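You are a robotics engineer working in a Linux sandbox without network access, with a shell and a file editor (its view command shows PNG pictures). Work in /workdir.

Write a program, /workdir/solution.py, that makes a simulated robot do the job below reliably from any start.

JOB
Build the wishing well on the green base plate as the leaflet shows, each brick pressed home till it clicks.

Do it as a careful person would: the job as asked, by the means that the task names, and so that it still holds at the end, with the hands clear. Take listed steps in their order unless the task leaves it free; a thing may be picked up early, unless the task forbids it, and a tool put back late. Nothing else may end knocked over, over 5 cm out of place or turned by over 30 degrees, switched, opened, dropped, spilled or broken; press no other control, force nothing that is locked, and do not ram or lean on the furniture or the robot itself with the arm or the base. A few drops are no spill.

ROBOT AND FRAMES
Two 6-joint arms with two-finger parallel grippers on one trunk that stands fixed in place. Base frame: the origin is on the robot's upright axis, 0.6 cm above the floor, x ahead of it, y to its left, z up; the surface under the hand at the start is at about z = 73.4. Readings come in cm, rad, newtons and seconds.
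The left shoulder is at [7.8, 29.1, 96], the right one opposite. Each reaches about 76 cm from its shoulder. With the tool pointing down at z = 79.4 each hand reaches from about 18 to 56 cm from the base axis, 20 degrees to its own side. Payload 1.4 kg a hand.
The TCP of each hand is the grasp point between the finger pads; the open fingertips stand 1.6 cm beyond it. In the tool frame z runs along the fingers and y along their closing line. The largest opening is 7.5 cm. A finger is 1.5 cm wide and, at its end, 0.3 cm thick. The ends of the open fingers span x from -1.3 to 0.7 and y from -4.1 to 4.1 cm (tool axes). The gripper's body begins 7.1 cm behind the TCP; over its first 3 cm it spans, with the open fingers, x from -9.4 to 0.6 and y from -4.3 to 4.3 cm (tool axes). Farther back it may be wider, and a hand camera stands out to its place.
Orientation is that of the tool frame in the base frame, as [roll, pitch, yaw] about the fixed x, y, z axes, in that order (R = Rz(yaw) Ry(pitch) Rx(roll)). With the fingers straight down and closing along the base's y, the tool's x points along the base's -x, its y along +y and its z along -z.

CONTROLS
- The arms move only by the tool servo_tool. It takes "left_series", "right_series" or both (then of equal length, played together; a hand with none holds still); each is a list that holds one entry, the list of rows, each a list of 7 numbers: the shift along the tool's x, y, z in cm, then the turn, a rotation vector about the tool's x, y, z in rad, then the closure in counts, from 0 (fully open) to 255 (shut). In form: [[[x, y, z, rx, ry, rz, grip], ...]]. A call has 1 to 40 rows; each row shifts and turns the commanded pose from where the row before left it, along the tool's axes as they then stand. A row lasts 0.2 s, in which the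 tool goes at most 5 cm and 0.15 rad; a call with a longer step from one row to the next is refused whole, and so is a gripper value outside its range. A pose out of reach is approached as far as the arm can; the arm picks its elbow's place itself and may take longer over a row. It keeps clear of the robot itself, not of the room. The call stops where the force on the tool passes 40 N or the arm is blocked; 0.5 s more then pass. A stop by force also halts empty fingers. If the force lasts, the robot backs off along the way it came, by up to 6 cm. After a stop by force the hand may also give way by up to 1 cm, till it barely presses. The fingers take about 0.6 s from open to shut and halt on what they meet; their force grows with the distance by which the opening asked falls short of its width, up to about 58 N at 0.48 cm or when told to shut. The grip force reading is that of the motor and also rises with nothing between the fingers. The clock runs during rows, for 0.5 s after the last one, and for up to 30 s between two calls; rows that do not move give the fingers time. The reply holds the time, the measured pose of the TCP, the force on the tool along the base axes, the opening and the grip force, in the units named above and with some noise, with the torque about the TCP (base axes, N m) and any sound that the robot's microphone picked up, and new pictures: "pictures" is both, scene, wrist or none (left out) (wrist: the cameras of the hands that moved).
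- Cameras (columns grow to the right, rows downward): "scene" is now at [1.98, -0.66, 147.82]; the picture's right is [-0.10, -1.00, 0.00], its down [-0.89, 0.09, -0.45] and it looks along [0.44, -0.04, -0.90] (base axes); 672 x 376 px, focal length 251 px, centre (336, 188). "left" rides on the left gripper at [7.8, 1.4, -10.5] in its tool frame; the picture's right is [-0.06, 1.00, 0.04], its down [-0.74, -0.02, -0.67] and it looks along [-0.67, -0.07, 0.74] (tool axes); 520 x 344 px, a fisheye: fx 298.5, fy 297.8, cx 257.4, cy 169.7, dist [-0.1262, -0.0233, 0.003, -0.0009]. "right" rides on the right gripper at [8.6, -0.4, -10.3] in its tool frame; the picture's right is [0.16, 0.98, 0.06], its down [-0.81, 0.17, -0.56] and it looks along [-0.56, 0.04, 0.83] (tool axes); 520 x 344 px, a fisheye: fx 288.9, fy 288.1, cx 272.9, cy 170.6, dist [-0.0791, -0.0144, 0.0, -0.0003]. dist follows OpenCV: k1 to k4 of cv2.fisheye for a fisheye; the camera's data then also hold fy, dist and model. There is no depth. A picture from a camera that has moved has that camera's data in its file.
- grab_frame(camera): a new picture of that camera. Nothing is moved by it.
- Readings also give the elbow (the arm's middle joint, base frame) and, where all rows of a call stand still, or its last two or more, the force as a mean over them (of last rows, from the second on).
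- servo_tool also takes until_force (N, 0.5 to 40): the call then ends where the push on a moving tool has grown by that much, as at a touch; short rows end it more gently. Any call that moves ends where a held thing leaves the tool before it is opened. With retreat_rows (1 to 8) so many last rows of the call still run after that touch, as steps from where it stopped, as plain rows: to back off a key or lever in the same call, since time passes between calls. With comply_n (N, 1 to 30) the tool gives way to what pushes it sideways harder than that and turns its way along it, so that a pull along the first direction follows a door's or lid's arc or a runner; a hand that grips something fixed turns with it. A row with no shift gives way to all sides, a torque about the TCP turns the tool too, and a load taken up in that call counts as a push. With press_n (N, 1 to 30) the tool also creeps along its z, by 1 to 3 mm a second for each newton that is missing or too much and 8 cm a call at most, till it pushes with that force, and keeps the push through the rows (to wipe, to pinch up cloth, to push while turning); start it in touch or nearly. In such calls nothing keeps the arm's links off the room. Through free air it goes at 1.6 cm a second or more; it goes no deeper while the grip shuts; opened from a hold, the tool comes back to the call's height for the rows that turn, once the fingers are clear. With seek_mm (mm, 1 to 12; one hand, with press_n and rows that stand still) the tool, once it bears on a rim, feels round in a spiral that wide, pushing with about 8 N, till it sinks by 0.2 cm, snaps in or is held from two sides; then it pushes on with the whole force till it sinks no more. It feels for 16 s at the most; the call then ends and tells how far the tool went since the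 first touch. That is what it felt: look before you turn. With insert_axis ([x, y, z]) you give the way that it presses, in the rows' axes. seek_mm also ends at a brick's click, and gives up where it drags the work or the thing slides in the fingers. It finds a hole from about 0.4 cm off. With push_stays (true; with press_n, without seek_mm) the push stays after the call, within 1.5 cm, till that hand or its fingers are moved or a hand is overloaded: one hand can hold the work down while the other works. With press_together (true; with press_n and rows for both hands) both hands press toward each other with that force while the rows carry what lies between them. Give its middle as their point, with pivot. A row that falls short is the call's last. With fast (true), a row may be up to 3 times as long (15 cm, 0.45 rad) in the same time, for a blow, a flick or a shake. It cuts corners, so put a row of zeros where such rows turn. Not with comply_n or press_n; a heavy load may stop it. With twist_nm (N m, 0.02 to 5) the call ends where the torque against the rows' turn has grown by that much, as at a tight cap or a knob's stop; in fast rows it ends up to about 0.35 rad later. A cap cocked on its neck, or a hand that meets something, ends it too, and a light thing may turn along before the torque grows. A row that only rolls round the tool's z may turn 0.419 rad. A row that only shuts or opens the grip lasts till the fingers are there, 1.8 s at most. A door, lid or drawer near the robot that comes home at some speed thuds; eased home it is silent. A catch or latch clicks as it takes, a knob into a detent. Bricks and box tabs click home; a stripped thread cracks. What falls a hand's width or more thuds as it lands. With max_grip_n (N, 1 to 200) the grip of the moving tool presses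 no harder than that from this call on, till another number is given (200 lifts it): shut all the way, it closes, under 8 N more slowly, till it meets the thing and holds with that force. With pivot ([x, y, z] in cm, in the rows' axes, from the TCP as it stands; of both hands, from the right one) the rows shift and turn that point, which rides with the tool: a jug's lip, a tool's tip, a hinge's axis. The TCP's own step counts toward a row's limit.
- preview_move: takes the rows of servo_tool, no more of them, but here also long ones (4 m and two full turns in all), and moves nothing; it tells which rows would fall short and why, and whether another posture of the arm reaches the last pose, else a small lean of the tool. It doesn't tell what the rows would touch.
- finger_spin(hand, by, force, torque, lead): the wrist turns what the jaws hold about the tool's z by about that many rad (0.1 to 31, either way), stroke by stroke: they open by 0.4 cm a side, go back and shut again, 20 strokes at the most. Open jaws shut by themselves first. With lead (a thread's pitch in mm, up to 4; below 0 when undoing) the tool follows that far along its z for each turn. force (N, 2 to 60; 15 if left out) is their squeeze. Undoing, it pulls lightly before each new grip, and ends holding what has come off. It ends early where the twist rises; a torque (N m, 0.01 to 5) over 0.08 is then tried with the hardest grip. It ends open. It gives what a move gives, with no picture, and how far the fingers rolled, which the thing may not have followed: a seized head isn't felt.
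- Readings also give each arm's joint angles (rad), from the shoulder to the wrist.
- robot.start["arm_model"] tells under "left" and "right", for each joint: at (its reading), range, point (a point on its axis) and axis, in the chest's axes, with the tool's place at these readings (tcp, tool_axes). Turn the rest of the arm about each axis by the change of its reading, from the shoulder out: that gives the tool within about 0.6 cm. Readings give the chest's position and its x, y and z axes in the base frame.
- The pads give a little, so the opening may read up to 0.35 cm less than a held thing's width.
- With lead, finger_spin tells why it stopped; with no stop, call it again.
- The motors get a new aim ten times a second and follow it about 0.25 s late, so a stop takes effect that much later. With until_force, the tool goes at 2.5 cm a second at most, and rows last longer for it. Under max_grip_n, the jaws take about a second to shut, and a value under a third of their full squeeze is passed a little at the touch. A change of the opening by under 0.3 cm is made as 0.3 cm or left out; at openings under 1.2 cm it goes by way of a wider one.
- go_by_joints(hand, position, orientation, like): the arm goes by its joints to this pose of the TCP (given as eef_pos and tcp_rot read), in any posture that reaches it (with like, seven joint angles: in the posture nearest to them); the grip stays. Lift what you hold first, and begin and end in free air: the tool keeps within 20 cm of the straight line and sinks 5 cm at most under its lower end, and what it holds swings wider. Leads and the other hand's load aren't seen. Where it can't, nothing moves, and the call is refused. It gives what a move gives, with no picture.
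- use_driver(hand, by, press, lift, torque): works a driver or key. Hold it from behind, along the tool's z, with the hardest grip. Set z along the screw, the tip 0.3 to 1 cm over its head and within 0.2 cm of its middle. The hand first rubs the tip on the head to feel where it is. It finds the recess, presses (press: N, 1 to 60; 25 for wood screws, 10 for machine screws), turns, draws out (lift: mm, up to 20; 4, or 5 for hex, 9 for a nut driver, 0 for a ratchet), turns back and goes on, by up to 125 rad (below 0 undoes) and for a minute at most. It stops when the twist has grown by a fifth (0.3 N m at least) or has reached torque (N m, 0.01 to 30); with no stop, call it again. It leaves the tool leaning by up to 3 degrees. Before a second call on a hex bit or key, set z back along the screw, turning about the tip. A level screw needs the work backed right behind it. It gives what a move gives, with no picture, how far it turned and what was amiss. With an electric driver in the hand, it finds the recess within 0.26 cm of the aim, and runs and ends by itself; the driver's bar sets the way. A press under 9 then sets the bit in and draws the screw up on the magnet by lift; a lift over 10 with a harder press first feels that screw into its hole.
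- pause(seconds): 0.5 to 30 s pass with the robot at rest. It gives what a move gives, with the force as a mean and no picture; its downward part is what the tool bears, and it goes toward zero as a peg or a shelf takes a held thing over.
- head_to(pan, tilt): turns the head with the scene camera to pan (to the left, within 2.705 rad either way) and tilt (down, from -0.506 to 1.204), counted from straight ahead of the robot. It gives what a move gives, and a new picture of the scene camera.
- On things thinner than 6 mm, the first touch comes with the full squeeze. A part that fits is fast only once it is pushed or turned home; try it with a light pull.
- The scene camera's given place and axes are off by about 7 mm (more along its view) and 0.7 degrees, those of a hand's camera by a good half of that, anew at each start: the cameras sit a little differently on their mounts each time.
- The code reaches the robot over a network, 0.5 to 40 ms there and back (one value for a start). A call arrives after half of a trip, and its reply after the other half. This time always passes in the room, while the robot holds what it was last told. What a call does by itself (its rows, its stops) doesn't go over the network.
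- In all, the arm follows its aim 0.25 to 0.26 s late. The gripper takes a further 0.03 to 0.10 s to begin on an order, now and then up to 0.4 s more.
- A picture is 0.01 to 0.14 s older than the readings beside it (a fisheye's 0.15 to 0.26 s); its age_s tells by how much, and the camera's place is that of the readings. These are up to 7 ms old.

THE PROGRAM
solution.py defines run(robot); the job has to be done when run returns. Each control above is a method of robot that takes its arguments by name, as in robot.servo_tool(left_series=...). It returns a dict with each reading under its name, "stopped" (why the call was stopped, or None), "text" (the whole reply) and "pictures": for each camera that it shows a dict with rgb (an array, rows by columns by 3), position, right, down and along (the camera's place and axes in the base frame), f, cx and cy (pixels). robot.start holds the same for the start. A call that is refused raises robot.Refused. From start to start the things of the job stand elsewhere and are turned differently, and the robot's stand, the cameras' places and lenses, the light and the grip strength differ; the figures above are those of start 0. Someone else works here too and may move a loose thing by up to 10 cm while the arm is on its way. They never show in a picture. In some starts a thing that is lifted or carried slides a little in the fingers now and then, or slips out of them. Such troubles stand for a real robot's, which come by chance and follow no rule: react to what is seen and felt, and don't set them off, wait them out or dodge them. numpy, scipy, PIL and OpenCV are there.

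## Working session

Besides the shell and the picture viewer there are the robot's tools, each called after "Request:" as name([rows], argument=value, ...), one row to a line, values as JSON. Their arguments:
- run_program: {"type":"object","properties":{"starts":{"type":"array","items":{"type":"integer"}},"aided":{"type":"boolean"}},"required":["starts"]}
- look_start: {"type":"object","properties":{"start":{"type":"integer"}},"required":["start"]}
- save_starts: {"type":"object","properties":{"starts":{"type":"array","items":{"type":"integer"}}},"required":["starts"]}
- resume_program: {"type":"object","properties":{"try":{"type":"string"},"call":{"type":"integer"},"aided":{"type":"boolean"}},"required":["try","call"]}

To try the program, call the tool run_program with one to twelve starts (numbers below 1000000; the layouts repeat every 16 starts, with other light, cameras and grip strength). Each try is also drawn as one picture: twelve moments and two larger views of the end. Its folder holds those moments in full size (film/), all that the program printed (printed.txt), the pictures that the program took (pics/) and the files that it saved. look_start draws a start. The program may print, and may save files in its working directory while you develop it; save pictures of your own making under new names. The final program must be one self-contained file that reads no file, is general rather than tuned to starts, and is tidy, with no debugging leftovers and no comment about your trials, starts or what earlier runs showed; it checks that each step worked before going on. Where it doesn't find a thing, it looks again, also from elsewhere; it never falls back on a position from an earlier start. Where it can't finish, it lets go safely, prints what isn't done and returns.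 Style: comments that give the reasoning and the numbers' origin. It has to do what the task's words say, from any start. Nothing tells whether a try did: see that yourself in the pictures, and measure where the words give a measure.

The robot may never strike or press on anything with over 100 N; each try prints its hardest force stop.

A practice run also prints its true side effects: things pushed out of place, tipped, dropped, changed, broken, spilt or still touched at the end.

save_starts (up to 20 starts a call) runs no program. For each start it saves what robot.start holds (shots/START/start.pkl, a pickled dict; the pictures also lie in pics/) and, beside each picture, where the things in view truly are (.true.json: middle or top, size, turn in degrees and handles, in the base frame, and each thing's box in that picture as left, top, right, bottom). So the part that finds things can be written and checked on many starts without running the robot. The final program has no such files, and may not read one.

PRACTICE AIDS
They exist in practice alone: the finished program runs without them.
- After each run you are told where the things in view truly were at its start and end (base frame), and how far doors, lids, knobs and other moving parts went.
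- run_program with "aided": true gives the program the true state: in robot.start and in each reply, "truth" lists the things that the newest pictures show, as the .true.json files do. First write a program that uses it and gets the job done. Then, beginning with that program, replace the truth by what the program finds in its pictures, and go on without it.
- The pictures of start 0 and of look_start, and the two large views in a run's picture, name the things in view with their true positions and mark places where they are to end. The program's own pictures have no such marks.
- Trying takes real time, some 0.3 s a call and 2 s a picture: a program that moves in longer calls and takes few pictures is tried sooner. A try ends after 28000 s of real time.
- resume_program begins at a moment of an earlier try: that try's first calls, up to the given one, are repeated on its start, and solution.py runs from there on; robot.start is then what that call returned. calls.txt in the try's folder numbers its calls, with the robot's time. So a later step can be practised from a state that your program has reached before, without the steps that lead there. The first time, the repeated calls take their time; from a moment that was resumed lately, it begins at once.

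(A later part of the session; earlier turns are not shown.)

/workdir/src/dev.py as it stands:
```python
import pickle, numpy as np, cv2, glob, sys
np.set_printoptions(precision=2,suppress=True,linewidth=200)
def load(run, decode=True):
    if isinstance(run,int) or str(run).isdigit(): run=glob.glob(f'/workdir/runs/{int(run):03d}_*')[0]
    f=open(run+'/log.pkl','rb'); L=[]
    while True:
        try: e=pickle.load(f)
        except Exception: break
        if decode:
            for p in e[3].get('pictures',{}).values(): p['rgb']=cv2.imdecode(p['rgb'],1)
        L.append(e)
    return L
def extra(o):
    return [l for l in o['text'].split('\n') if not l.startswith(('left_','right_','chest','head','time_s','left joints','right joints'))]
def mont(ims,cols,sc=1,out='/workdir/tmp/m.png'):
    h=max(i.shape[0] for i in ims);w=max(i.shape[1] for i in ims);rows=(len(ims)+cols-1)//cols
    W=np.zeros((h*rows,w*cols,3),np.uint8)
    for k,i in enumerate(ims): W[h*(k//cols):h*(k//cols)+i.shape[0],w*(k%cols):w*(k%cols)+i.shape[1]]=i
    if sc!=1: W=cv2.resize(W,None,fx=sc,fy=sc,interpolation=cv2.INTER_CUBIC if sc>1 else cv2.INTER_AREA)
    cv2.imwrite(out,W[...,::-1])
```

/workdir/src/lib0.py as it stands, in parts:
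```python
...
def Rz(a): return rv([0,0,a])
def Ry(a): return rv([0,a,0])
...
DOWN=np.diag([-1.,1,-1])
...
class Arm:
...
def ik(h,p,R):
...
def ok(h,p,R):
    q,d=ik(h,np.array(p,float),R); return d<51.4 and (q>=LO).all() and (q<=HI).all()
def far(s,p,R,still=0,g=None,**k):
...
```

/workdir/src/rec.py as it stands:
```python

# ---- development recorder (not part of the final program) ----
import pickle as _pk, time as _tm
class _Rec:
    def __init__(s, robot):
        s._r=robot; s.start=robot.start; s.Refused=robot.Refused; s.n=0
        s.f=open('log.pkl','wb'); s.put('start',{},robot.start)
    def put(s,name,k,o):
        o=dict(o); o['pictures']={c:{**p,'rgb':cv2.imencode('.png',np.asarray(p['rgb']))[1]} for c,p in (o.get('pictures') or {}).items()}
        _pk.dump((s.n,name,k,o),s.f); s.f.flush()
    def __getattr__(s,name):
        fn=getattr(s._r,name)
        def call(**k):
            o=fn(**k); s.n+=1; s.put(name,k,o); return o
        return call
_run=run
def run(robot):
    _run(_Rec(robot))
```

```bash
cd /workdir; cat runs/006_start8/printed.txt | sed "s/'centre': //; s/'foot_top_z': //g; s/go right //; s/  */ /g; s/None//"
```

```text
far left t 2.0 cmd [25. 45. 95.] err [ 0.22 -0.31 0.39] [ 0.09 0.11 -0.09] F [3.3 0.7 1. ] w 7.49  []
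far right t 5.1 cmd [ 48.3 -12.7 84. ] err [-0.01 0.21 0.3 ] [-0.09 -0.03 0.41] F [-3.1 -0.9 -0.8] w 5.11  []
t 6.4 cmd [ 48.3 -12.7 80. ] err [ 0.1 -0.1 0.07] [ 0.17 -0.37 -0.11] F [0.2 0.8 0.4] w 5.11 
t 8.3 cmd [ 48.3 -12.7 77.4] err [-0.02 -0.09 0. ] [ 0.08 -0.28 -0.23] F [-0.2 0. 0.6] w 5.11 
[-1.26, -0.44, 0.69]
t 9.7 cmd [ 48.3 -12.7 76.8] err [-0.03 -0.11 0.22] [ 0.06 -0.1 -0.17] F [-1. -0.4 2.3] w 5.11 
[-2.16, -0.59, 1.61]
t 10.8 cmd [ 48.3 -12.7 76.2] err [-0.02 -0.14 0.8 ] [ 0.06 -0.1 -0.17] F [-1.4 -0.8 2.4] w 5.11 
[-2.67, -0.78, 3.04]
t 12.1 cmd [ 48.3 -12.7 75.6] err [-0.05 -0.09 1.38] [ 0.08 -0.15 -0.17] F [0.9 0.3 5.6] w 5.08 
[0.37, 0.59, 5.58]
t 12.9 cmd [ 48.3 -12.7 77.08] err [-0.04 -0.1 -0.02] [ 0.08 -0.15 -0.17] F [2. 0.7 2. ] w 5.11 
t 14.4 cmd [ 48.3 -12.7 77.08] err [-0.12 -0.03 -0.09] [ 0.38 -0.1 -0.28] F [0.5 0.2 0.1] w 3.08 
[] 50.3 {[48.1, -12.2, 75.5], 'yaw': -164.0, 'tilt': 0, [75.2, 75.9]}
t 15.9 cmd [ 48.3 -12.7 84. ] err [-0.14 -0.18 -0.73] [ 0.01 0.56 -0.28] F [-0.1 1. -0.3] w 3.08 
[] {[48.0, -12.3, 81.8], 'yaw': -164.0, 'tilt': 1, [81.4, 82.1]}
far right t 19.3 cmd [38.7 4.9 82.16] err [ 0.14 -0.08 -0.03] [ 0.39 -0.14 -0.52] F [-0.9 -2.3 -0.1] w 3.08  []
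{[38.4, 5.3, 80.6], 'yaw': -102.0, 'tilt': 2, [80.2, 81.0]} [38.7 4.9 76.16]
t 20.6 cmd [39. 4.5 78.92] err [ 0.17 -0.01 0.25] [ 0.28 -0.1 -0.7 ] F [-0.1 -0.3 0. ] w 3.08 
{[38.6, 5.1, 77.7], 'yaw': -97.0, 'tilt': 2, [77.3, 78.1]} [38.7 4.9 76.16]
t 21.7 cmd [39.1 4.3 78.58] err [ 0.09 0.04 -0.02] [ 0.23 -0.03 -0.59] F [-0.1 0.9 1.1] w 3.08 
{[38.5, 5.0, 77.1], 'yaw': -97.0, 'tilt': 2, [76.7, 77.5]} [38.7 4.9 76.16]
t 22.9 cmd [39.3 4.2 78.84] err [ 0.02 -0.06 -0.26] [ 0.11 -0.03 -0.59] F [ 0.3 -1.2 -0.4] w 3.08 
{[38.7, 4.8, 77.1], 'yaw': -97.0, 'tilt': 3, [76.7, 77.5]}
t 25.6 cmd [39.3 4.2 78.84] err [ 0.1 0.07 -0.8 ] [ 0.39 -0.22 -0.59] F [-0.2 1.5 5.3] w 3.08 
{'press_n': 5} [] [0.28, 0.48, 3.51] {[38.8, 4.9, 76.6], 'yaw': -97.0, 'tilt': 2, [76.2, 77.0]} [38.7, 4.9, 75.7]
t 28.3 cmd [39.3 4.2 78.84] err [ 0.1 0.07 -0.85] [ 0.5 -0.34 -0.59] F [ 0.1 1.3 10.6] w 3.08 
{'press_n': 10} [] [0.41, 0.84, 8.82] {[38.8, 4.9, 76.6], 'yaw': -97.0, 'tilt': 2, [76.2, 77.0]} [38.7, 4.9, 75.7]
t 31.1 cmd [39.3 4.2 78.84] err [ 0.07 0.08 -0.97] [ 0.5 -0.34 -0.59] F [-1.9 -2.5 17.1] w 3.08 
{'press_n': 20} [] [-1.74, -0.94, 14.94] {[38.8, 4.9, 76.6], 'yaw': -97.0, 'tilt': 2, [76.2, 77.0]} [38.7, 4.9, 75.7]
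t 33.8 cmd [39.3 4.2 78.84] err [ 0.11 0.12 -1.2 ] [-0.12 -0.2 -0.48] F [-6.1 -4.2 26.9] w 3.08 
{'press_n': 30} [] [-6.39, -5.18, 24.66] {[38.8, 4.9, 76.6], 'yaw': -96.0, 'tilt': 0, [76.2, 76.9]} [38.7, 4.9, 75.7]
t 50.5 cmd [39.3 4.2 78.84] err [ 0.01 0.13 -0.93] [ 1. -2.2 -0.9] F [0.6 0.2 8.9] w 3.08 
{'press_n': 30, 'seek_mm': 3} ['the right tool went since the first touch: [0.02, -0.03, 0.05]'] [-0.97, -0.5, 11.07] {[38.9, 4.9, 76.6], 'yaw': -97.0, 'tilt': 2, [76.2, 77.0]} [38.7, 4.9, 75.7]
t 51.9 cmd [39.3 4.2 78.84] err [ 0.12 0.21 -1.2 ] [ 0.8 -2.65 -1.01] F [ 1.5 -0.1 6.8] w 4.58 
[] {[38.7, 5.0, 76.6], 'yaw': -97.0, 'tilt': 0, [76.2, 76.9]}
t 53.2 cmd [39.3 4.2 84.84] err [-0.98 -0.61 -4.87] [-1.07 0.42 -0.42] F [ 0.2 0.4 -1.3] w 4.58 
[] {[37.8, 4.4, 76.6], 'yaw': -96.0, 'tilt': 0, [76.2, 76.9]}
far right t 58.1 cmd [ 38.9 -29.7 84. ] err [ 0.22 0.43 -0.05] [ 1.05 -0.07 0.31] F [1.3 0.1 0.5] w 5.18  []
t 59.5 cmd [ 38.9 -29.7 80. ] err [-0.02 0.1 0.31] [ 0.07 -0.57 0.03] F [0.3 0.6 0.4] w 5.18 
t 61.4 cmd [ 38.9 -29.7 77.4] err [0.25 0.03 0.42] [ 0.14 -0.72 -0.2 ] F [0.4 1. 0.9] w 5.18 
[-0.16, 0.14, 1.1]
t 62.7 cmd [ 38.9 -29.7 76.8] err [ 0.24 -0.03 0.4 ] [ 0.12 -0.59 -0.2 ] F [0.3 0.1 1. ] w 5.18 
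[-0.61, 0.12, 0.39]
t 63.9 cmd [ 38.9 -29.7 76.2] err [ 0.26 -0.03 0.68] [ 0.18 -0.61 -0.2 ] F [-1.1 -1.1 3.2] w 5.18 
[-1.36, -0.12, 3.86]
t 65.2 cmd [ 38.9 -29.7 75.6] err [0.25 0.01 1.28] [ 0.18 -0.61 -0.2 ] F [-1.1 -0.9 6.1] w 5.18 
[-1.81, -0.67, 6.21]
t 65.9 cmd [ 38.9 -29.7 77.48] err [-0.23 -0.03 -0.32] [ 0.23 0.53 -0.2 ] F [ 1.1 0. -1.8] w 5.18 
t 67.5 cmd [ 38.9 -29.7 77.48] err [-0.06 0.02 -0.13] [ 0.23 0.04 -0.2 ] F [ 0.1 0.4 -0.4] w 3.11 
[] 49.4 {[38.9, -29.6, 76.5], 'yaw': -25.0, 'tilt': 1, [75.3, 77.7]}
t 69.0 cmd [ 38.9 -29.7 84. ] err [-0.18 -0.14 -0.19] [ 0.23 0.04 -0.2 ] F [ 0.6 0.2 -1.5] w 3.11 
[] {[38.8, -29.7, 83.0], 'yaw': -25.0, 'tilt': 1, [81.8, 84.2]}
far right t 74.3 cmd [35.52 5.29 83.01] err [ 0.2 -0.21 0.34] [ 0.35 -0.43 -0.81] F [2.2 2.4 0.4] w 3.04  []
{[35.2, 5.4, 82.1], 'yaw': 78.0, 'tilt': 3, [80.8, 83.4]} [35.52 5.29 77.01]
t 75.7 cmd [35.85 5.18 79.12] err [0.29 0.01 0.52] [ 0.49 -0.63 -0.76] F [0.8 0.3 0. ] w 3.04 
{[35.6, 5.5, 78.5], 'yaw': 83.0, 'tilt': 4, [77.2, 79.8]} [35.52 5.29 77.01]
t 76.8 cmd [35.77 4.97 78.83] err [ 0.26 -0.04 0.34] [ 0.27 -0.39 -0.71] F [0.6 0.7 1.7] w 3.04 
{[35.5, 5.3, 78.0], 'yaw': 83.0, 'tilt': 3, [76.7, 79.3]} [35.52 5.29 77.01]
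t 78.0 cmd [35.8 4.96 79.04] err [ 0.22 -0.02 0.14] [ 0.15 -0.44 -0.48] F [ 0.3 -0.1 0.4] w 3.04 
{[35.5, 5.3, 78.0], 'yaw': 84.0, 'tilt': 3, [76.7, 79.3]}
t 80.7 cmd [35.8 4.96 79.04] err [ 0.23 -0.01 0.07] [ 0.32 -0.62 -0.42] F [-0.6 0.8 4.8] w 3.04 
{'press_n': 5} [] [0.17, 0.64, 4.03] {[35.5, 5.3, 78.0], 'yaw': 84.0, 'tilt': 4, [76.7, 79.3]} [37.5, 4.4, 75.7]
t 83.4 cmd [35.8 4.96 79.04] err [ 0.24 -0.07 -0.03] [-0.16 -1.29 -0.3 ] F [-1.5 0.2 10. ] w 3.04 
{'press_n': 10} [] [-1.33, -0.02, 8.29] {[35.5, 5.3, 78.0], 'yaw': 84.0, 'tilt': 4, [76.7, 79.2]} [37.5, 4.4, 75.7]
t 86.2 cmd [35.8 4.96 79.04] err [ 0.78 0.76 -0.36] [ 0.85 -3.5 -0.05] F [-3.2 -0.4 18.9] w 3.11 
{'press_n': 20} [] [-3.51, -1.2, 15.76] {[36.0, 6.2, 77.9], 'yaw': 84.0, 'tilt': 9, [76.5, 79.3]} [37.6, 4.5, 75.7]
t 87.9 cmd [35.8 4.96 79.04] err [ 0.8 1.06 -0.17] [ 0.54 -4.47 0.07] F [-0.9 0.3 -0.3] w 3.11 stopped in row 6 (right hand): the force on the tool passed its limit at 40 N (the readings are from after the stop); the commanded pose is now the measured one
{'press_n': 30} ['stops so far: 1, the hardest at 40 N', 'stopped in row 6 (right hand): the force on the tool passed its limit at 40 N (the readings are from after the stop); the commanded pose is now the measured one'] [-6.19, -2.66, 22.45] {[35.9, 6.5, 77.9], 'yaw': 84.0, 'tilt': 10, [76.3, 79.4]} [37.6, 4.5, 75.7]
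t 105.8 cmd [35.8 4.96 79.04] err [ 1.15 1.72 -0.47] [ 1.59 -6.46 -0.41] F [-1.9 -3.9 7.3] w 3.08 
{'press_n': 30, 'seek_mm': 3} ['the right tool went since the first touch: [0.0, 0.03, 0.01]', 'stops so far: 1, the hardest at 40 N'] [-1.31, 0.1, 8.63] {[36.3, 7.2, 77.8], 'yaw': 84.0, 'tilt': 11, [76.1, 79.5]} [37.9, 4.0, 75.7]
t 107.2 cmd [35.8 4.96 79.04] err [ 1.25 1.76 -0.83] [ 1.4 -6.68 -0.51] F [-1.7 -1.1 8.6] w 4.58 
['stops so far: 1, the hardest at 40 N'] {[36.1, 7.2, 77.6], 'yaw': 84.0, 'tilt': 20, [75.9, 79.2]}
t 108.5 cmd [35.8 4.96 85.04] err [ 0.4 1.03 -4.32] [ 0.26 -4.34 0.31] F [0.4 0.4 0.5] w 4.58 
['stops so far: 1, the hardest at 40 N'] {[36.0, 7.1, 77.6], 'yaw': 84.0, 'tilt': 20, [75.9, 79.2]}
far right t 113.0 cmd [ 44.2 -23.8 84. ] err [-0.15 0.34 0.04] [0.88 0.38 0.31] F [ 1.5 0.2 -0.8] w 5.18  ['stops so far: 1, the hardest at 40 N']
t 114.4 cmd [ 44.2 -23.8 80. ] err [ 0.28 -0.03 0.64] [ 0.6 -0.5 -0.08] F [ 1. -0.1 0.2] w 5.18 
t 116.3 cmd [ 44.2 -23.8 77.4] err [0.23 0.05 0.52] [ 0.6 -0.5 -0.08] F [-0.5 0.1 0.9] w 5.18 
[0.08, -0.01, 0.93]
t 117.6 cmd [ 44.2 -23.8 76.8] err [0.3 0.05 0.46] [ 0.56 -0.6 -0.08] F [ 0.2 -0.3 0.4] w 5.18 
[0.27, -0.19, 1.02]
t 118.8 cmd [ 44.2 -23.8 76.2] err [ 0.25 -0.01 0.72] [ 0.6 -0.5 -0.08] F [-0.3 -0.9 3.7] w 5.18 
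[-0.27, -0.14, 2.45]
t 120.1 cmd [ 44.2 -23.8 75.6] err [0.24 0.04 1.28] [ 0.6 -0.5 -0.08] F [-2.1 -0.9 4.3] w 5.18 
[-2.19, -0.36, 4.7]
t 120.8 cmd [ 44.2 -23.8 77.48] err [-0.15 -0.07 -0.39] [ 0.46 0.39 -0.08] F [ 2.4 0.7 -2.6] w 5.18 
t 122.4 cmd [ 44.2 -23.8 77.48] err [-0.08 -0.02 -0.15] [ 0.23 0.05 -0.14] F [ 0.7 0. -0.1] w 3.08 
['stops so far: 1, the hardest at 40 N'] 50.0 {[44.3, -23.7, 76.5], 'yaw': 163.0, 'tilt': 0, [75.3, 77.7]}
t 123.9 cmd [ 44.2 -23.8 84. ] err [-0.15 -0.14 -0.27] [ 0.28 0.21 -0.31] F [-1.3 0.4 -0.9] w 3.08 
['stops so far: 1, the hardest at 40 N'] {[44.2, -23.7, 82.9], 'yaw': 163.0, 'tilt': 0, [81.7, 84.1]}
far right t 126.6 cmd [35.52 5.29 84.93] err [0.35 0.04 0.67] [ 0.45 -0.35 -0.31] F [-1.9 -1.7 -0.2] w 3.08  ['stops so far: 1, the hardest at 40 N']
{[35.7, 6.0, 84.6], 'yaw': 173.0, 'tilt': 2, [83.3, 85.8]} [35.52 5.29 78.93]
t 128.0 cmd [35.35 4.58 80.46] err [0.27 0.27 0.65] [ 0.57 -0.36 -0.37] F [1.2 0.3 0.3] w 3.08 
{[35.4, 5.6, 80.1], 'yaw': 173.0, 'tilt': 2, [78.9, 81.3]} [35.52 5.29 78.93]
t 129.1 cmd [35.47 4.27 80.49] err [0.31 0.28 0.43] [ 0.57 -0.36 -0.37] F [ 0.5 1.4 -0.1] w 3.08 
{[35.6, 5.3, 79.9], 'yaw': 173.0, 'tilt': 2, [78.7, 81.1]} [35.52 5.29 78.93]
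t 130.3 cmd [35.4 4.26 80.72] err [0.36 0.26 0.2 ] [ 0.46 -0.29 -0.37] F [0.1 1.5 0.3] w 3.08 
{[35.6, 5.3, 79.9], 'yaw': 173.0, 'tilt': 2, [78.6, 81.1]}
t 133.0 cmd [35.4 4.26 80.72] err [0.34 0.3 0.09] [ 0.69 -0.32 -0.31] F [1.9 0.8 6.1] w 3.08 
{'press_n': 5} ['stops so far: 1, the hardest at 40 N'] [1.6, 1.56, 4.79] {[35.6, 5.2, 79.9], 'yaw': 173.0, 'tilt': 2, [78.6, 81.1]} [37.7, 3.6, 75.7]
t 135.7 cmd [35.4 4.26 80.72] err [0.34 0.29 0.04] [ 0.85 -0.39 -0.19] F [0.7 0.1 8.9] w 3.08 
{'press_n': 10} ['stops so far: 1, the hardest at 40 N'] [0.22, -0.13, 8.37] {[35.6, 5.2, 79.8], 'yaw': 174.0, 'tilt': 2, [78.6, 81.1]} [37.7, 3.6, 75.7]
t 138.5 cmd [35.4 4.26 80.72] err [ 0.36 0.3 -0.1 ] [ 1.35 -0.57 0.21] F [-1.2 -2.4 17.8] w 3.08 
{'press_n': 20} ['stops so far: 1, the hardest at 40 N'] [-0.36, -1.58, 16.14] {[35.7, 5.2, 79.8], 'yaw': 174.0, 'tilt': 2, [78.6, 81.1]} [37.7, 3.7, 75.7]
t 141.2 cmd [35.4 4.26 80.72] err [ 0.3 0.35 -0.27] [1.83 0.07 0.32] F [-4.1 -6.4 26.9] w 3.08 
{'press_n': 30} ['stops so far: 1, the hardest at 40 N'] [-3.64, -5.71, 24.52] {[35.7, 5.2, 79.8], 'yaw': 174.0, 'tilt': 4, [78.4, 81.1]} [37.7, 3.7, 75.7]
t 157.9 cmd [35.4 4.26 80.72] err [ 0.48 0.19 -0.17] [ 3.51 -0.84 -0.3 ] F [-1.8 -0.2 7.2] w 3.08 
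{'press_n': 30, 'seek_mm': 3} ['the right tool went since the first touch: [0.0, 0.0, -0.04]', 'stops so far: 1, the hardest at 40 N'] [-1.2, -1.54, 10.86] {[35.7, 5.2, 79.7], 'yaw': 174.0, 'tilt': 6, [78.3, 81.1]} [37.7, 3.7, 75.7]
t 159.3 cmd [35.4 4.26 80.72] err [ 0.38 0.12 -0.55] [ 2.94 -0.78 -0.47] F [-1.9 -0.3 6. ] w 4.58 
['stops so far: 1, the hardest at 40 N'] {[35.6, 5.8, 79.7], 'yaw': 172.0, 'tilt': 8, [78.2, 81.1]}
t 160.6 cmd [35.4 4.26 86.72] err [-0.15 -0.8 -3.6 ] [ 0.4 0.64 -0.48] F [-0.4 0.2 -1.5] w 4.58 
['stops so far: 1, the hardest at 40 N'] {[34.6, 4.7, 79.6], 'yaw': 177.0, 'tilt': 18, [77.9, 81.2]}
. .
```

```bash
cd /workdir; cat > tmp/a.py <<'E'
exec(open('src/dev.py').read())
L=load(6)
P=[(n,o['pictures']['right']['rgb'][::-1,::-1]) for n,_,k,o in L[1:] if 'right' in o['pictures']]
print([n for n,_ in P]); P=dict(P)
mont([P[i][120:330,120:380] for i in (8,11,15,19,20,21,32,36,53)],3,2.2)
E
python3 tmp/a.py
```

```text
[2, 3, 8, 10, 11, 12, 13, 14, 15, 16, 17, 18, 19, 20, 21, 22, 23, 24, 29, 31, 32, 33, 34, 35, 36, 37, 38, 39, 40, 41, 42, 43, 44, 45, 50, 52, 53, 54, 55, 56, 57, 58, 59, 60, 61, 62, 63, 64]
```

View /workdir/tmp/m.png

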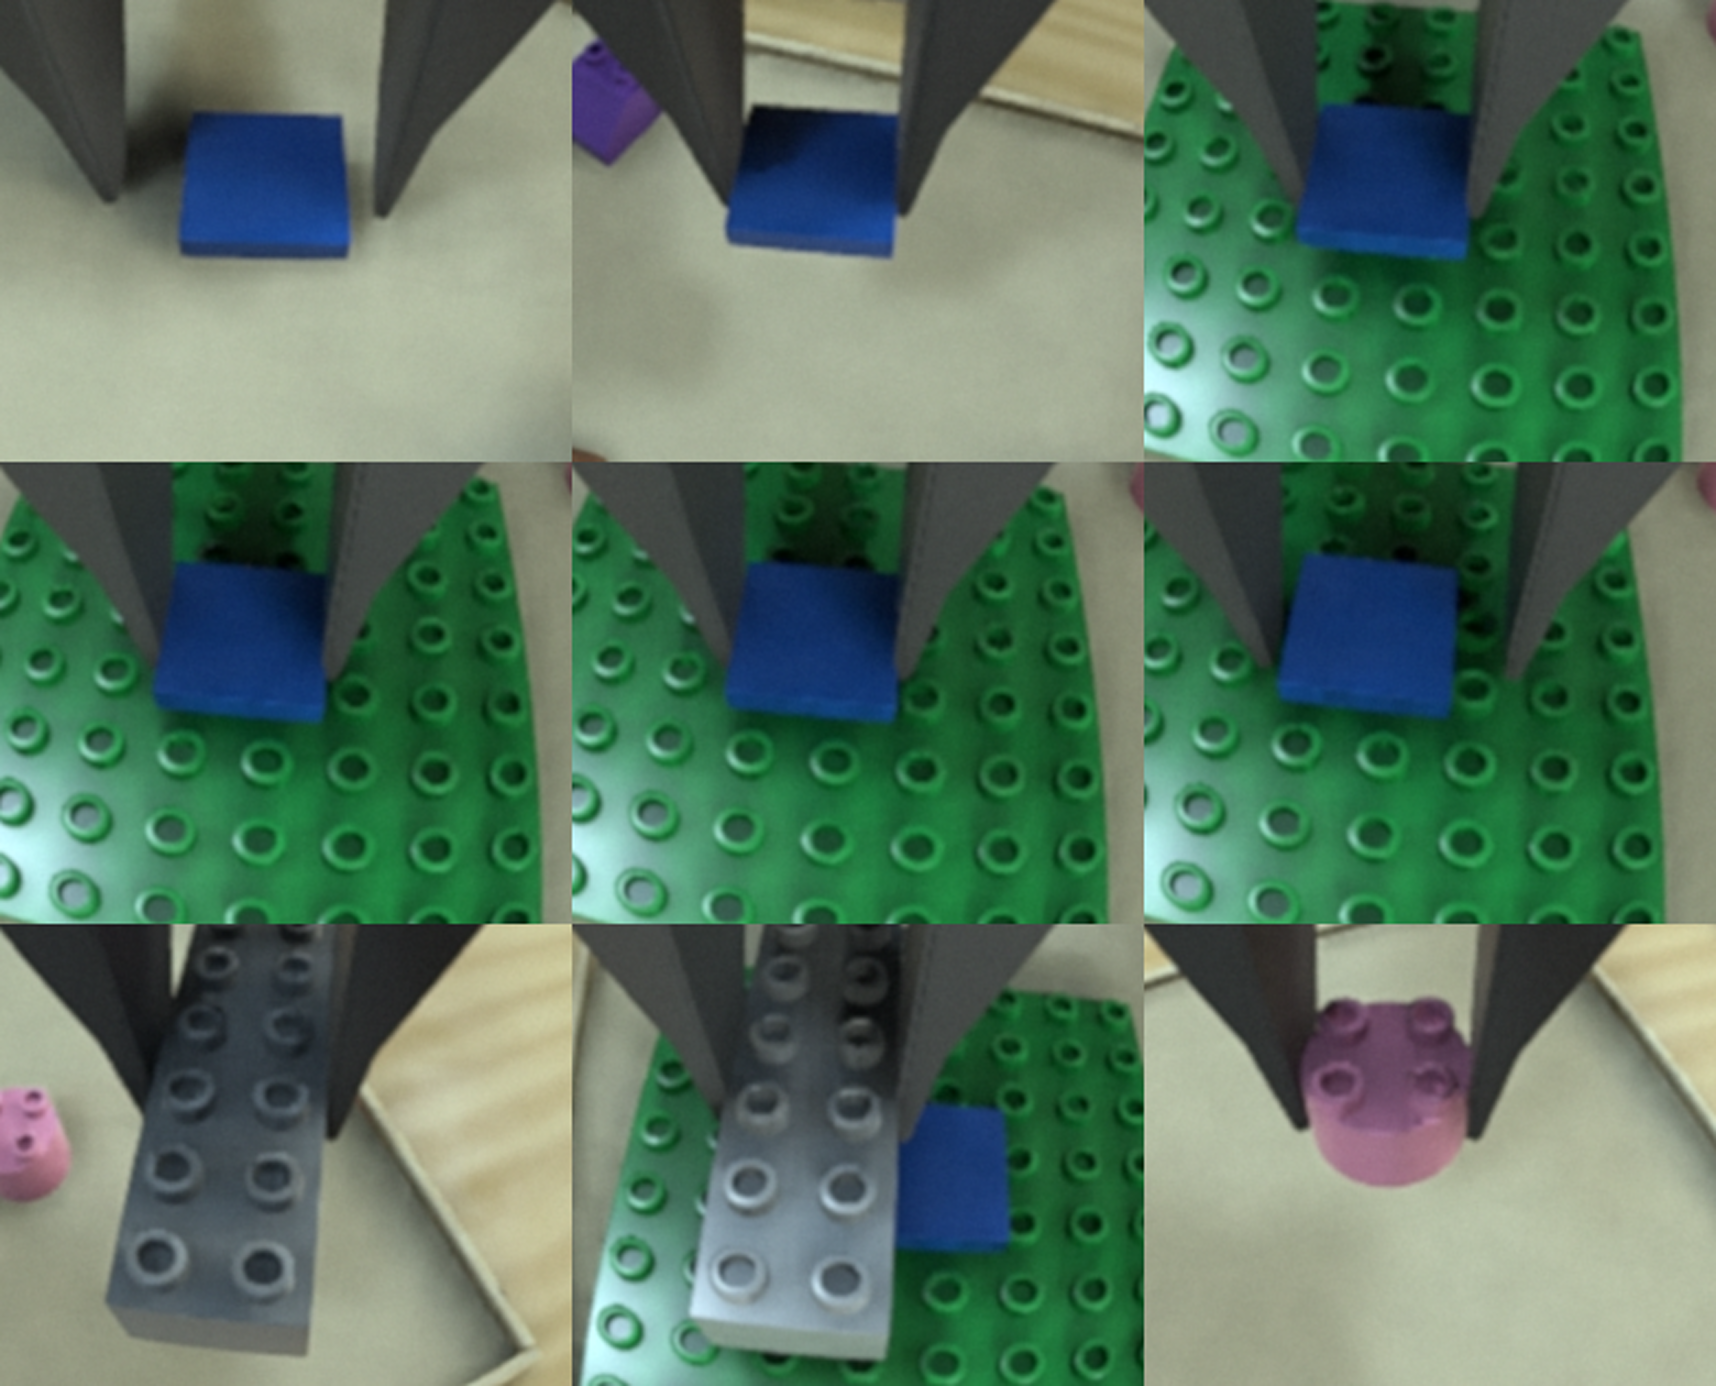

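```bash
cd /workdir; cat src/lib0.py > solution.py; cat >> solution.py <<'E'
import builtins
def print(*a): pass
def run(robot):
    A={h:Arm(robot,h) for h in ('left','right')}; S={'left':1,'right':-1}
    def park(h):
        az=S[h]*1.3
        A[h].far(np.array([6,30*S[h],95])+Rz(az)@[22,0,0],Rz(az)@DOWN,still=2,pictures='wrist')
    park('left');park('right')
    pl=[t for t in robot.start['truth'] if 'green' in t['name']][0]; pc=np.array(pl['centre'])
    o=robot.head_to(pan=float(np.arctan2(pc[1],pc[0]))*.5,tilt=1.05)
    T=list(o['truth'])
    robot.head_to(pan=.5,tilt=1.0); robot.head_to(pan=-.6,tilt=1.0)
    rs=np.random.RandomState(int(pc[0]*10))
    def hover(h,c,d,dy=0,t0=0):
        az=np.arctan2(c[1]-30*S[h],c[0]-6)
        for t in np.arange(t0,1.2,.1):
            R=Rz(az)@Ry(-t)@Rz(dy)@DOWN; p=c-R[:,2]*(d+5*t)
            if ok(h,p,R) and ik(h,p,R)[1]<50.5: break
        return A[h].far(p,R,still=2,pictures='wrist',g=int(rs.choice([0,80,80])))
    for h in ('left','right'):
        for dy,d,t0 in ((0,14,0),(1.3,10,0),(-1.3,10,0),(0,6,.35)): hover(h,pc,d,dy,t0)
        i=0
        while i<len(T):
            t=T[i]; i+=1
            c=np.array(t['centre'])
            if c[1]*S[h]<0 or 'green' in t['name']: continue
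            o=hover(h,c,rs.uniform(6,9),rs.uniform(-.7,.7))
            if not any('yellow' in u['name'] for u in T): T+=[u for u in o['truth'] if 'yellow' in u['name']]
        park(h)
    if pc[0]<36:
        A['right'].far([32,-3,88],DOWN,g=0)
        for yaw,p in ((-90,[32,7,86]),(-50,[23,6,86]),(-125,[39,8,86])):
            A['left'].far([p[0],20,88],Rz(np.radians(yaw))@Ry(-.6)@DOWN,g=0)
            A['left'].far(p,Rz(np.radians(yaw))@Ry(-.6)@DOWN,g=0,still=2,pictures='wrist')
            A['left'].far([p[0],20,88],Rz(np.radians(yaw))@Ry(-.6)@DOWN,g=0)
E
cat src/rec.py >> solution.py
```

```text
(no output)
```

Request:
run_program(starts=[19,30,22,27], aided=true)

```text
start 19: the program crashed; ended at 109 s after 37 calls; force stops 0; side effects: none; picture: runs/007_start19/film.png
truly, at the start (base frame, cm): green base plate middle [33.0, -20.2, 75.4], turned -1.0 degrees; blue two-by-two building tile middle [41.4, -30.9, 75.2], turned 47.0 degrees; grey two-by-six brick middle [28.2, -46.9, 76.0], turned 70.0 degrees; grey two-by-six brick middle [43.1, 11.4, 76.0], turned -106.0 degrees; grey two-by-two brick middle [36.8, 9.8, 76.0], turned 115.0 degrees; grey two-by-two brick middle [44.3, -16.1, 76.0], turned -99.0 degrees; white round brick middle [52.1, 19.9, 75.5], turned -37.0 degrees; white round brick middle [41.0, -39.3, 76.0], turned 156.0 degrees; pink round brick middle [47.2, -33.5, 76.0], turned -35.0 degrees; pink round brick middle [51.5, 5.9, 76.0], turned 46.0 degrees; brown two-by-six building plate middle [28.1, -33.6, 75.4], turned -91.0 degrees; purple two-by-two brick middle [37.9, 0.4, 76.0], turned -9.0 degrees; purple two-by-two sloped brick middle [34.3, -46.7, 76.0], turned 2.0 degrees; purple two-by-two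 sloped brick middle [31.5, -5.6, 76.0], turned -133.0 degrees; purple two-by-two sloped brick middle [24.3, 16.7, 75.5], turned -158.0 degrees; purple two-by-two sloped brick middle [41.6, 22.0, 75.5], turned -92.0 degrees
truly, at the end (base frame, cm): green base plate middle [33.0, -20.2, 75.4], turned -1.0 degrees; blue two-by-two building tile middle [41.4, -30.9, 75.2], turned 47.0 degrees; grey two-by-six brick middle [28.2, -46.9, 76.0], turned 70.0 degrees; grey two-by-six brick middle [43.1, 11.4, 76.0], turned -106.0 degrees; grey two-by-two brick middle [36.8, 9.8, 76.0], turned 115.0 degrees; grey two-by-two brick middle [44.3, -16.1, 76.0], turned -99.0 degrees; white round brick middle [52.1, 19.9, 75.5], turned -37.0 degrees; white round brick middle [41.0, -39.3, 76.0], turned 156.0 degrees; pink round brick middle [47.2, -33.5, 76.0], turned -35.0 degrees; pink round brick middle [51.5, 5.9, 76.0], turned 46.0 degrees; brown two-by-six building plate middle [28.1, -33.6, 75.4], turned -91.0 degrees; purple two-by-two brick middle [37.9, 0.4, 76.0], turned -9.0 degrees; purple two-by-two sloped brick middle [34.3, -46.7, 76.0], turned 2.0 degrees; purple two-by-two sloped brick middle [31.5, -5.6, 76.0], turned -133.0 degrees; purple two-by-two sloped brick middle [24.3, 16.7, 75.5], turned -158.0 degrees; purple two-by-two sloped brick middle [41.6, 22.0, 75.5], turned -92.0 degrees
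Traceback (most recent call last):
  File "solution.py", line 123, in run
    _run(_Rec(robot))
    ~~~~^^^^^^^^^^^^^
  File "solution.py", line 103, in run
    A['left'].far([p[0],20,88],Rz(np.radians(yaw))@Ry(-.6)@DOWN,g=0)
    ~~~~~~~~~~~~~^^^^^^^^^^^^^^^^^^^^^^^^^^^^^^^^^^^^^^^^^^^^^^^^^^^
  File "solution.py", line 53, in far
    p=np.array(p,float); assert ok(s.h,p,R),(p,ik(s.h,p,R))
                                ~~^^^^^^^^^
AssertionError: (array([39., 20., 88.]), (array([ 0.14,  0.51,  0.  ,  1.62,  1.32,  1.04, -2.12]), np.float64(39.90360025948752)))

start 30: the program ran to its end; ended at 94 s after 30 calls; force stops 0; side effects: none; picture: runs/007_start30/film.png
truly, at the start (base frame, cm): green base plate middle [51.7, -16.7, 74.3], turned 81.0 degrees; blue two-by-two building tile middle [66.0, -34.1, 74.1], turned 0.0 degrees; grey two-by-six brick middle [61.0, -47.4, 74.9], turned 92.0 degrees; grey two-by-six brick middle [50.9, 9.7, 74.9], turned -143.0 degrees; grey two-by-two brick middle [63.1, 1.3, 74.9], turned -152.0 degrees; grey two-by-two brick middle [49.7, -5.6, 74.9], turned 151.0 degrees; white round brick middle [39.5, 12.0, 74.4], turned 106.0 degrees; white round brick middle [61.6, 25.4, 74.4], turned 100.0 degrees; pink round brick middle [67.8, -7.6, 74.9], turned -141.0 degrees; pink round brick middle [68.5, 8.0, 74.9], turned -178.0 degrees; brown two-by-six building plate middle [47.9, -30.9, 74.3], turned -101.0 degrees; purple two-by-two brick middle [48.9, 14.5, 74.9], turned 108.0 degrees; purple two-by-two sloped brick middle [39.1, -40.1, 74.4], turned 115.0 degrees; purple two-by-two sloped brick middle [51.6, -50.9, 74.9], turned -165.0 degrees; purple two-by-two sloped brick middle [64.1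, -25.5, 74.9], turned -145.0 degrees; purple two-by-two sloped brick middle [50.7, 24.3, 74.4], turned 127.0 degrees
truly, at the end (base frame, cm): green base plate middle [51.7, -16.7, 74.3], turned 81.0 degrees; blue two-by-two building tile middle [66.0, -34.1, 74.1], turned 0.0 degrees; grey two-by-six brick middle [61.0, -47.4, 74.9], turned 92.0 degrees; grey two-by-six brick middle [50.9, 9.7, 74.9], turned -143.0 degrees; grey two-by-two brick middle [63.1, 1.3, 74.9], turned -152.0 degrees; grey two-by-two brick middle [49.7, -5.6, 74.9], turned 151.0 degrees; white round brick middle [39.5, 12.0, 74.4], turned 106.0 degrees; white round brick middle [61.6, 25.4, 74.4], turned 100.0 degrees; pink round brick middle [67.8, -7.6, 74.9], turned -141.0 degrees; pink round brick middle [68.5, 8.0, 74.9], turned -178.0 degrees; brown two-by-six building plate middle [47.9, -30.9, 74.3], turned -101.0 degrees; purple two-by-two brick middle [48.9, 14.5, 74.9], turned 108.0 degrees; purple two-by-two sloped brick middle [39.1, -40.1, 74.4], turned 115.0 degrees; purple two-by-two sloped brick middle [51.6, -50.9, 74.9], turned -165.0 degrees; purple two-by-two sloped brick middle [64.1, -25.5, 74.9], turned -145.0 degrees; purple two-by-two sloped brick middle [50.7, 24.3, 74.4], turned 127.0 degrees

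start 22: the program ran to its end; ended at 91 s after 31 calls; force stops 0; side effects: none; picture: runs/007_start22/film.png
truly, at the start (base frame, cm): green base plate middle [44.6, -6.3, 75.0], turned 110.0 degrees; blue two-by-two building tile middle [57.2, -10.5, 74.8], turned 21.0 degrees; grey two-by-six brick middle [56.7, -33.0, 75.7], turned -130.0 degrees; grey two-by-six brick middle [40.9, 20.1, 75.7], turned 20.0 degrees; grey two-by-two brick middle [59.9, -22.7, 75.7], turned -137.0 degrees; grey two-by-two brick middle [48.1, -35.8, 75.7], turned -26.0 degrees; white round brick middle [27.7, 21.2, 75.2], turned 102.0 degrees; white round brick middle [28.8, 15.1, 75.2], turned -105.0 degrees; pink round brick middle [54.2, 20.6, 75.7], turned -154.0 degrees; pink round brick middle [38.3, 9.3, 75.7], turned 120.0 degrees; brown two-by-six building plate middle [41.0, -26.4, 75.0], turned -81.0 degrees; purple two-by-two brick middle [39.9, 27.7, 75.7], turned -87.0 degrees; purple two-by-two sloped brick middle [56.0, 11.8, 75.7], turned -157.0 degrees; purple two-by-two sloped brick middle [49.7, -18.8, 75.7], turned 13.0 degrees; purple two-by-two sloped brick middle [57.6, 5.7, 75.7], turned -27.0 degrees; purple two-by-two sloped brick middle [30.9, 37.2, 75.2], turned 39.0 degrees
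truly, at the end (base frame, cm): green base plate middle [44.6, -6.3, 75.0], turned 110.0 degrees; blue two-by-two building tile middle [57.2, -10.5, 74.8], turned 21.0 degrees; grey two-by-six brick middle [56.7, -33.0, 75.7], turned -130.0 degrees; grey two-by-six brick middle [40.9, 20.1, 75.7], turned 20.0 degrees; grey two-by-two brick middle [59.9, -22.7, 75.7], turned -137.0 degrees; grey two-by-two brick middle [48.1, -35.8, 75.7], turned -26.0 degrees; white round brick middle [27.7, 21.2, 75.2], turned 102.0 degrees; white round brick middle [30.5, 5.8, 75.2], turned -104.0 degrees; pink round brick middle [54.2, 20.6, 75.7], turned -154.0 degrees; pink round brick middle [38.3, 9.3, 75.7], turned 120.0 degrees; brown two-by-six building plate middle [41.0, -26.4, 75.0], turned -81.0 degrees; purple two-by-two brick middle [39.9, 27.7, 75.7], turned -87.0 degrees; purple two-by-two sloped brick middle [56.0, 11.8, 75.7], turned -157.0 degrees; purple two-by-two sloped brick middle [49.7, -18.8, 75.7], turned 13.0 degrees; purple two-by-two sloped brick middle [57.6, 5.7, 75.7], turned -27.0 degrees; purple two-by-two sloped brick middle [30.9, 37.2, 75.2], turned 39.0 degrees

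start 27: the program ran to its end; ended at 107 s after 31 calls; force stops 0; side effects: none; picture: runs/007_start27/film.png
truly, at the start (base frame, cm): green base plate middle [42.2, 2.6, 74.1], turned 17.0 degrees; blue two-by-two building tile middle [50.0, -7.1, 73.9], turned 139.0 degrees; grey two-by-six brick middle [50.7, -26.6, 74.8], turned 173.0 degrees; grey two-by-six brick middle [39.1, 35.9, 74.8], turned -178.0 degrees; grey two-by-two brick middle [56.5, 5.5, 74.8], turned 10.0 degrees; grey two-by-two brick middle [53.6, 30.4, 74.8], turned 113.0 degrees; white round brick middle [25.8, 44.5, 74.3], turned -92.0 degrees; white round brick middle [40.9, 28.4, 74.8], turned 44.0 degrees; pink round brick middle [34.3, 25.7, 74.8], turned -111.0 degrees; pink round brick middle [38.3, -31.1, 74.8], turned 147.0 degrees; brown two-by-six building plate middle [40.5, -13.2, 74.1], turned -145.0 degrees; purple two-by-two brick middle [42.6, 46.5, 74.3], turned 156.0 degrees; purple two-by-two sloped brick middle [29.4, -16.5, 74.3], turned -85.0 degrees; purple two-by-two sloped brick middle [27.7, 20.4, 74.3], turned -86.0 degrees; purple two-by-two sloped brick middle [51.2, -13.1, 74.8], turned -36.0 degrees; purple two-by-two sloped brick middle [26.6, 31.6, 74.3], turned 165.0 degrees
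truly, at the end (base frame, cm): green base plate middle [42.2, 2.6, 74.1], turned 17.0 degrees; blue two-by-two building tile middle [50.0, -7.1, 73.9], turned 139.0 degrees; grey two-by-six brick middle [50.7, -26.6, 74.8], turned 173.0 degrees; grey two-by-six brick middle [39.1, 35.9, 74.8], turned -178.0 degrees; grey two-by-two brick middle [56.5, 5.5, 74.8], turned 10.0 degrees; grey two-by-two brick middle [53.6, 30.4, 74.8], turned 113.0 degrees; white round brick middle [25.8, 44.5, 74.3], turned -92.0 degrees; white round brick middle [40.9, 28.4, 74.8], turned 44.0 degrees; pink round brick middle [34.3, 25.7, 74.8], turned -111.0 degrees; pink round brick middle [38.3, -31.1, 74.8], turned 147.0 degrees; brown two-by-six building plate middle [40.5, -13.2, 74.1], turned -145.0 degrees; purple two-by-two brick middle [42.6, 46.5, 74.3], turned 156.0 degrees; purple two-by-two sloped brick middle [29.4, -16.5, 74.3], turned -85.0 degrees; purple two-by-two sloped brick middle [27.7, 20.4, 74.3], turned -86.0 degrees; purple two-by-two sloped brick middle [51.2, -13.1, 74.8], turned -36.0 degrees; purple two-by-two sloped brick middle [26.6, 31.6, 74.3], turned 165.0 degrees
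```

```bash
cd /workdir; ls -l --time-style=full-iso runs/*/log.pkl
```

```text
-rw-r--r-- 1 agent agent  6486055 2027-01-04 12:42:47.821128279 +0000 runs/004_start8/log.pkl
-rw-r--r-- 1 agent agent  2506116 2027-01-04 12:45:15.449133674 +0000 runs/005_start8/log.pkl
-rw-r--r-- 1 agent agent 13880190 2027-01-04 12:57:10.597159813 +0000 runs/006_start8/log.pkl
-rw-r--r-- 1 agent agent 10837532 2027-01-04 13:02:02.268807097 +0000 runs/007_start19/log.pkl
-rw-r--r-- 1 agent agent 10144632 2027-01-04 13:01:27.237169193 +0000 runs/007_start22/log.pkl
-rw-r--r-- 1 agent agent 10123130 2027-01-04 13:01:56.113170248 +0000 runs/007_start27/log.pkl
-rw-r--r-- 1 agent agent  9700213 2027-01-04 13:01:42.297169743 +0000 runs/007_start30/log.pkl
```

```bash
cd /workdir; cat > tmp/a.py <<'E'
exec(open('src/dev.py').read())
L=load('runs/007_start19')
P=[(n,c,p['rgb'][::-1,::-1] if c!='scene' else p['rgb']) for n,_,k,o in L[1:] for c,p in o['pictures'].items()]
print([(n,c[0]) for n,c,_ in P])
L2=load('runs/007_start27')
mont([P[-1][2],P[-2][2],P[2][2],L2[3][3]['pictures']['scene']['rgb']],2,1.4)
E
python3 tmp/a.py
```

```text
[(1, 'l'), (2, 'r'), (3, 's'), (4, 's'), (5, 's'), (6, 'l'), (7, 'l'), (8, 'l'), (9, 'l'), (10, 'l'), (11, 'l'), (12, 'l'), (13, 'l'), (14, 'l'), (15, 'l'), (16, 'l'), (17, 'l'), (18, 'r'), (19, 'r'), (20, 'r'), (21, 'r'), (22, 'r'), (23, 'r'), (24, 'r'), (25, 'r'), (26, 'r'), (27, 'r'), (28, 'r'), (29, 'r'), (30, 'r'), (33, 'l'), (36, 'l')]
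```

View /workdir/tmp/m.png

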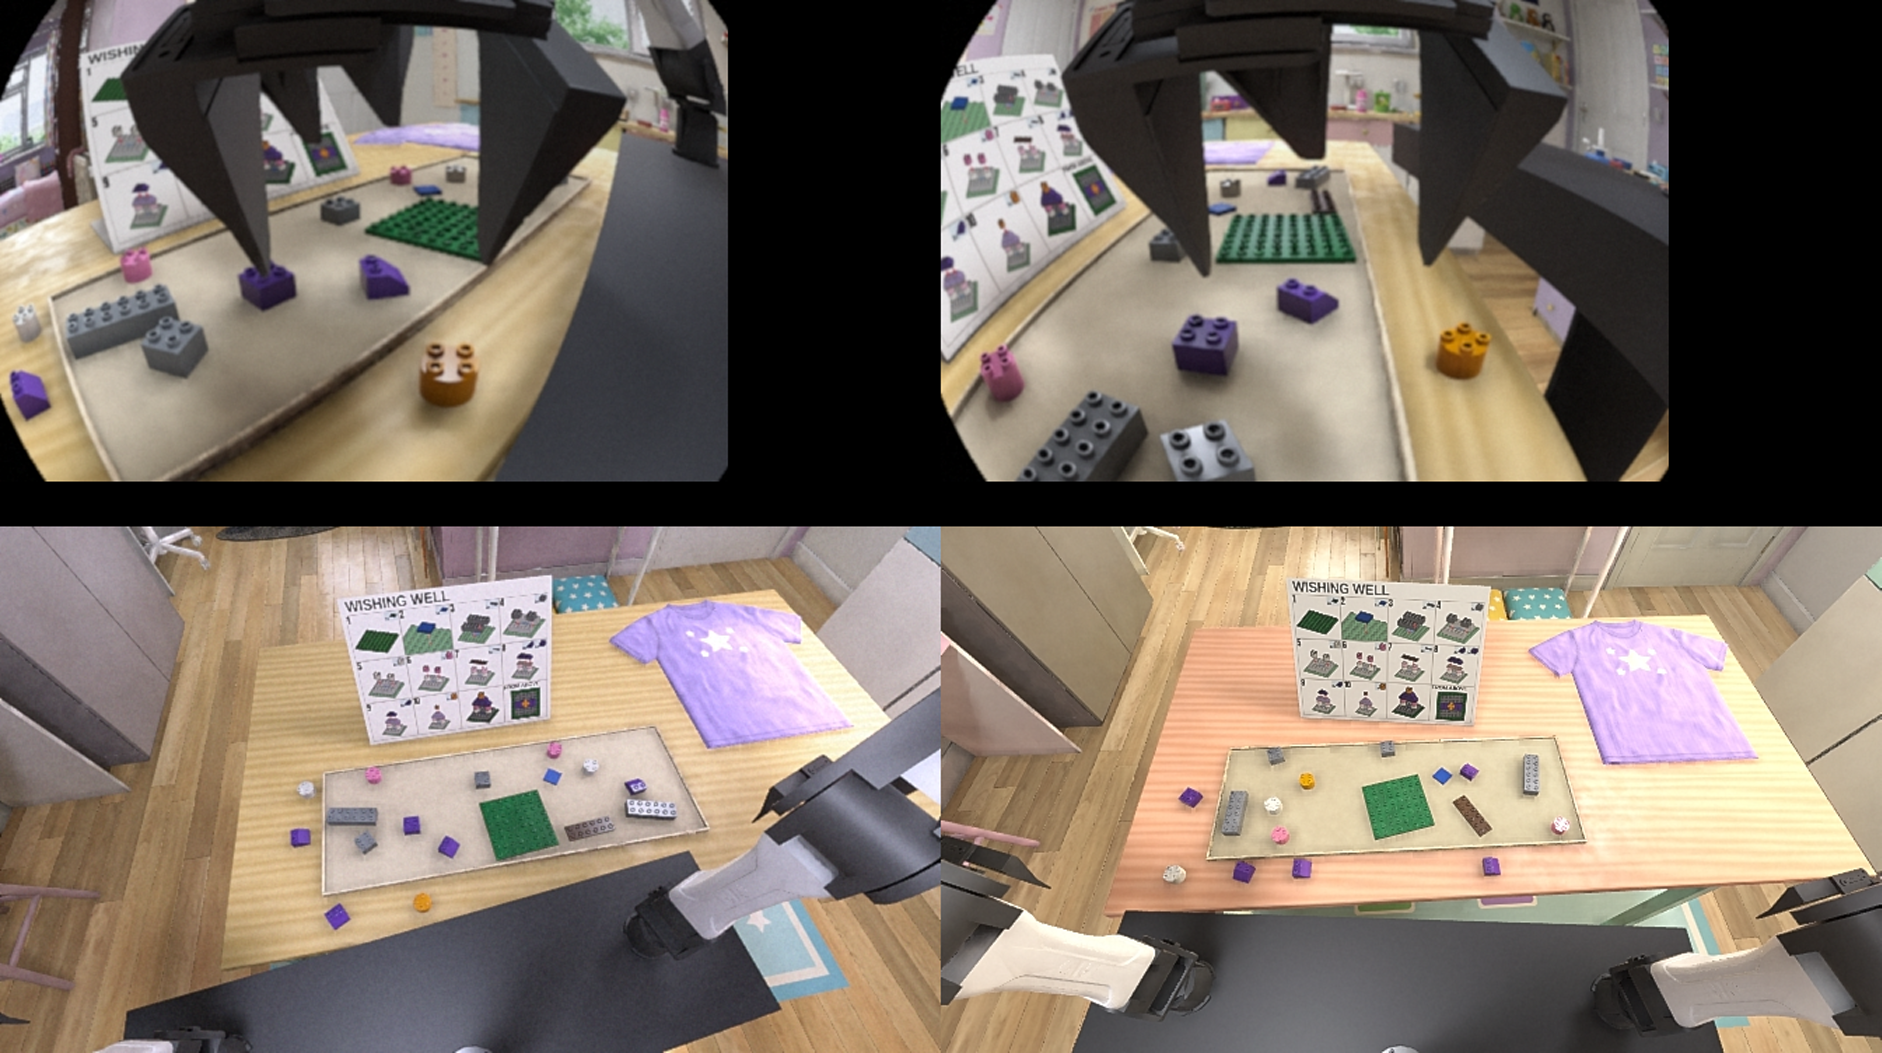

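```bash
cd /workdir; cat > tmp/a.py <<'E'
exec(open('src/dev.py').read()); exec(open('src/lib0.py').read())
def proj(p,X):
    Xc=(X-p['position'])@np.array([p['right'],p['down'],p['along']]).T
    r=np.hypot(Xc[...,0],Xc[...,1]); t=np.arctan2(r,Xc[...,2]); k=p['dist']
    td=t*(1+k[0]*t**2+k[1]*t**4+k[2]*t**6+k[3]*t**8)/r
    return (p['cx']+p['f']*td*Xc[...,0]).astype('f4'),(p['cy']+p['fy']*td*Xc[...,1]).astype('f4')
def plane(o,cam,hand,fn,ur,vr,S=40):
    p=o['pictures'][cam]; R=Ro.from_euler('xyz',o[hand+'_tcp_rot']).as_matrix()
    u,v=np.meshgrid(np.arange(ur[0],ur[1],1/S),np.arange(vr[0],vr[1],1/S))
    X=np.stack(fn(u,v),-1)@R.T+o[hand+'_eef_pos']
    im=cv2.remap(p['rgb'],*proj(p,X),cv2.INTER_CUBIC); im=(255*(im/255.)**.6).astype('u1')
    im[::S,::2]=(255,255,0); im[::2,::S]=(255,255,0); im[-vr[0]*S]=(255,0,0); im[:,-ur[0]*S]=(255,0,0)
    return im
L=load('runs/007_start19'); o=L[33][3]
ims=[plane(o,'left','right',lambda u,v:(u,u*0+3.75,v),(-10,4),(-8,3))]
acc=[];acc2=[];acc3=[]
for s in range(16):
    d=pickle.load(open(f'shots/{s}/start.pkl','rb'))
    for h in('left','right'):
        acc.append(plane(d,h,h,lambda u,v:(u*0+.6,u,v),(-7,7),(-8,3)))
        acc2.append(plane(d,h,h,lambda u,v:(u,u*0+3.75,v),(-10,4),(-8,3)))
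ims+=[np.median(acc,0).astype('u1'),acc[16],np.median(acc2[1::2],0).astype('u1'),acc2[17],acc2[3]]
mont(ims,3)
p=L[3][3]['pictures']['scene']
for u,v in ((691,852),(778,982),(132,1012)):
    r=p['along']+p['right']*(u/1.4-p['cx'])/p['f']+p['down']*(v/1.4-376-p['cy'])/p['f']
    print([p['position']+r*(z-p['position'][2])/r[2] for z in (89.3,)])
E
python3 tmp/a.py
```

```text
[array([ 14.69, -40.87,  89.3 ])]
[array([ -4.62, -42.28,  89.3 ])]
[array([14.68, 39.64, 89.3 ])]
```

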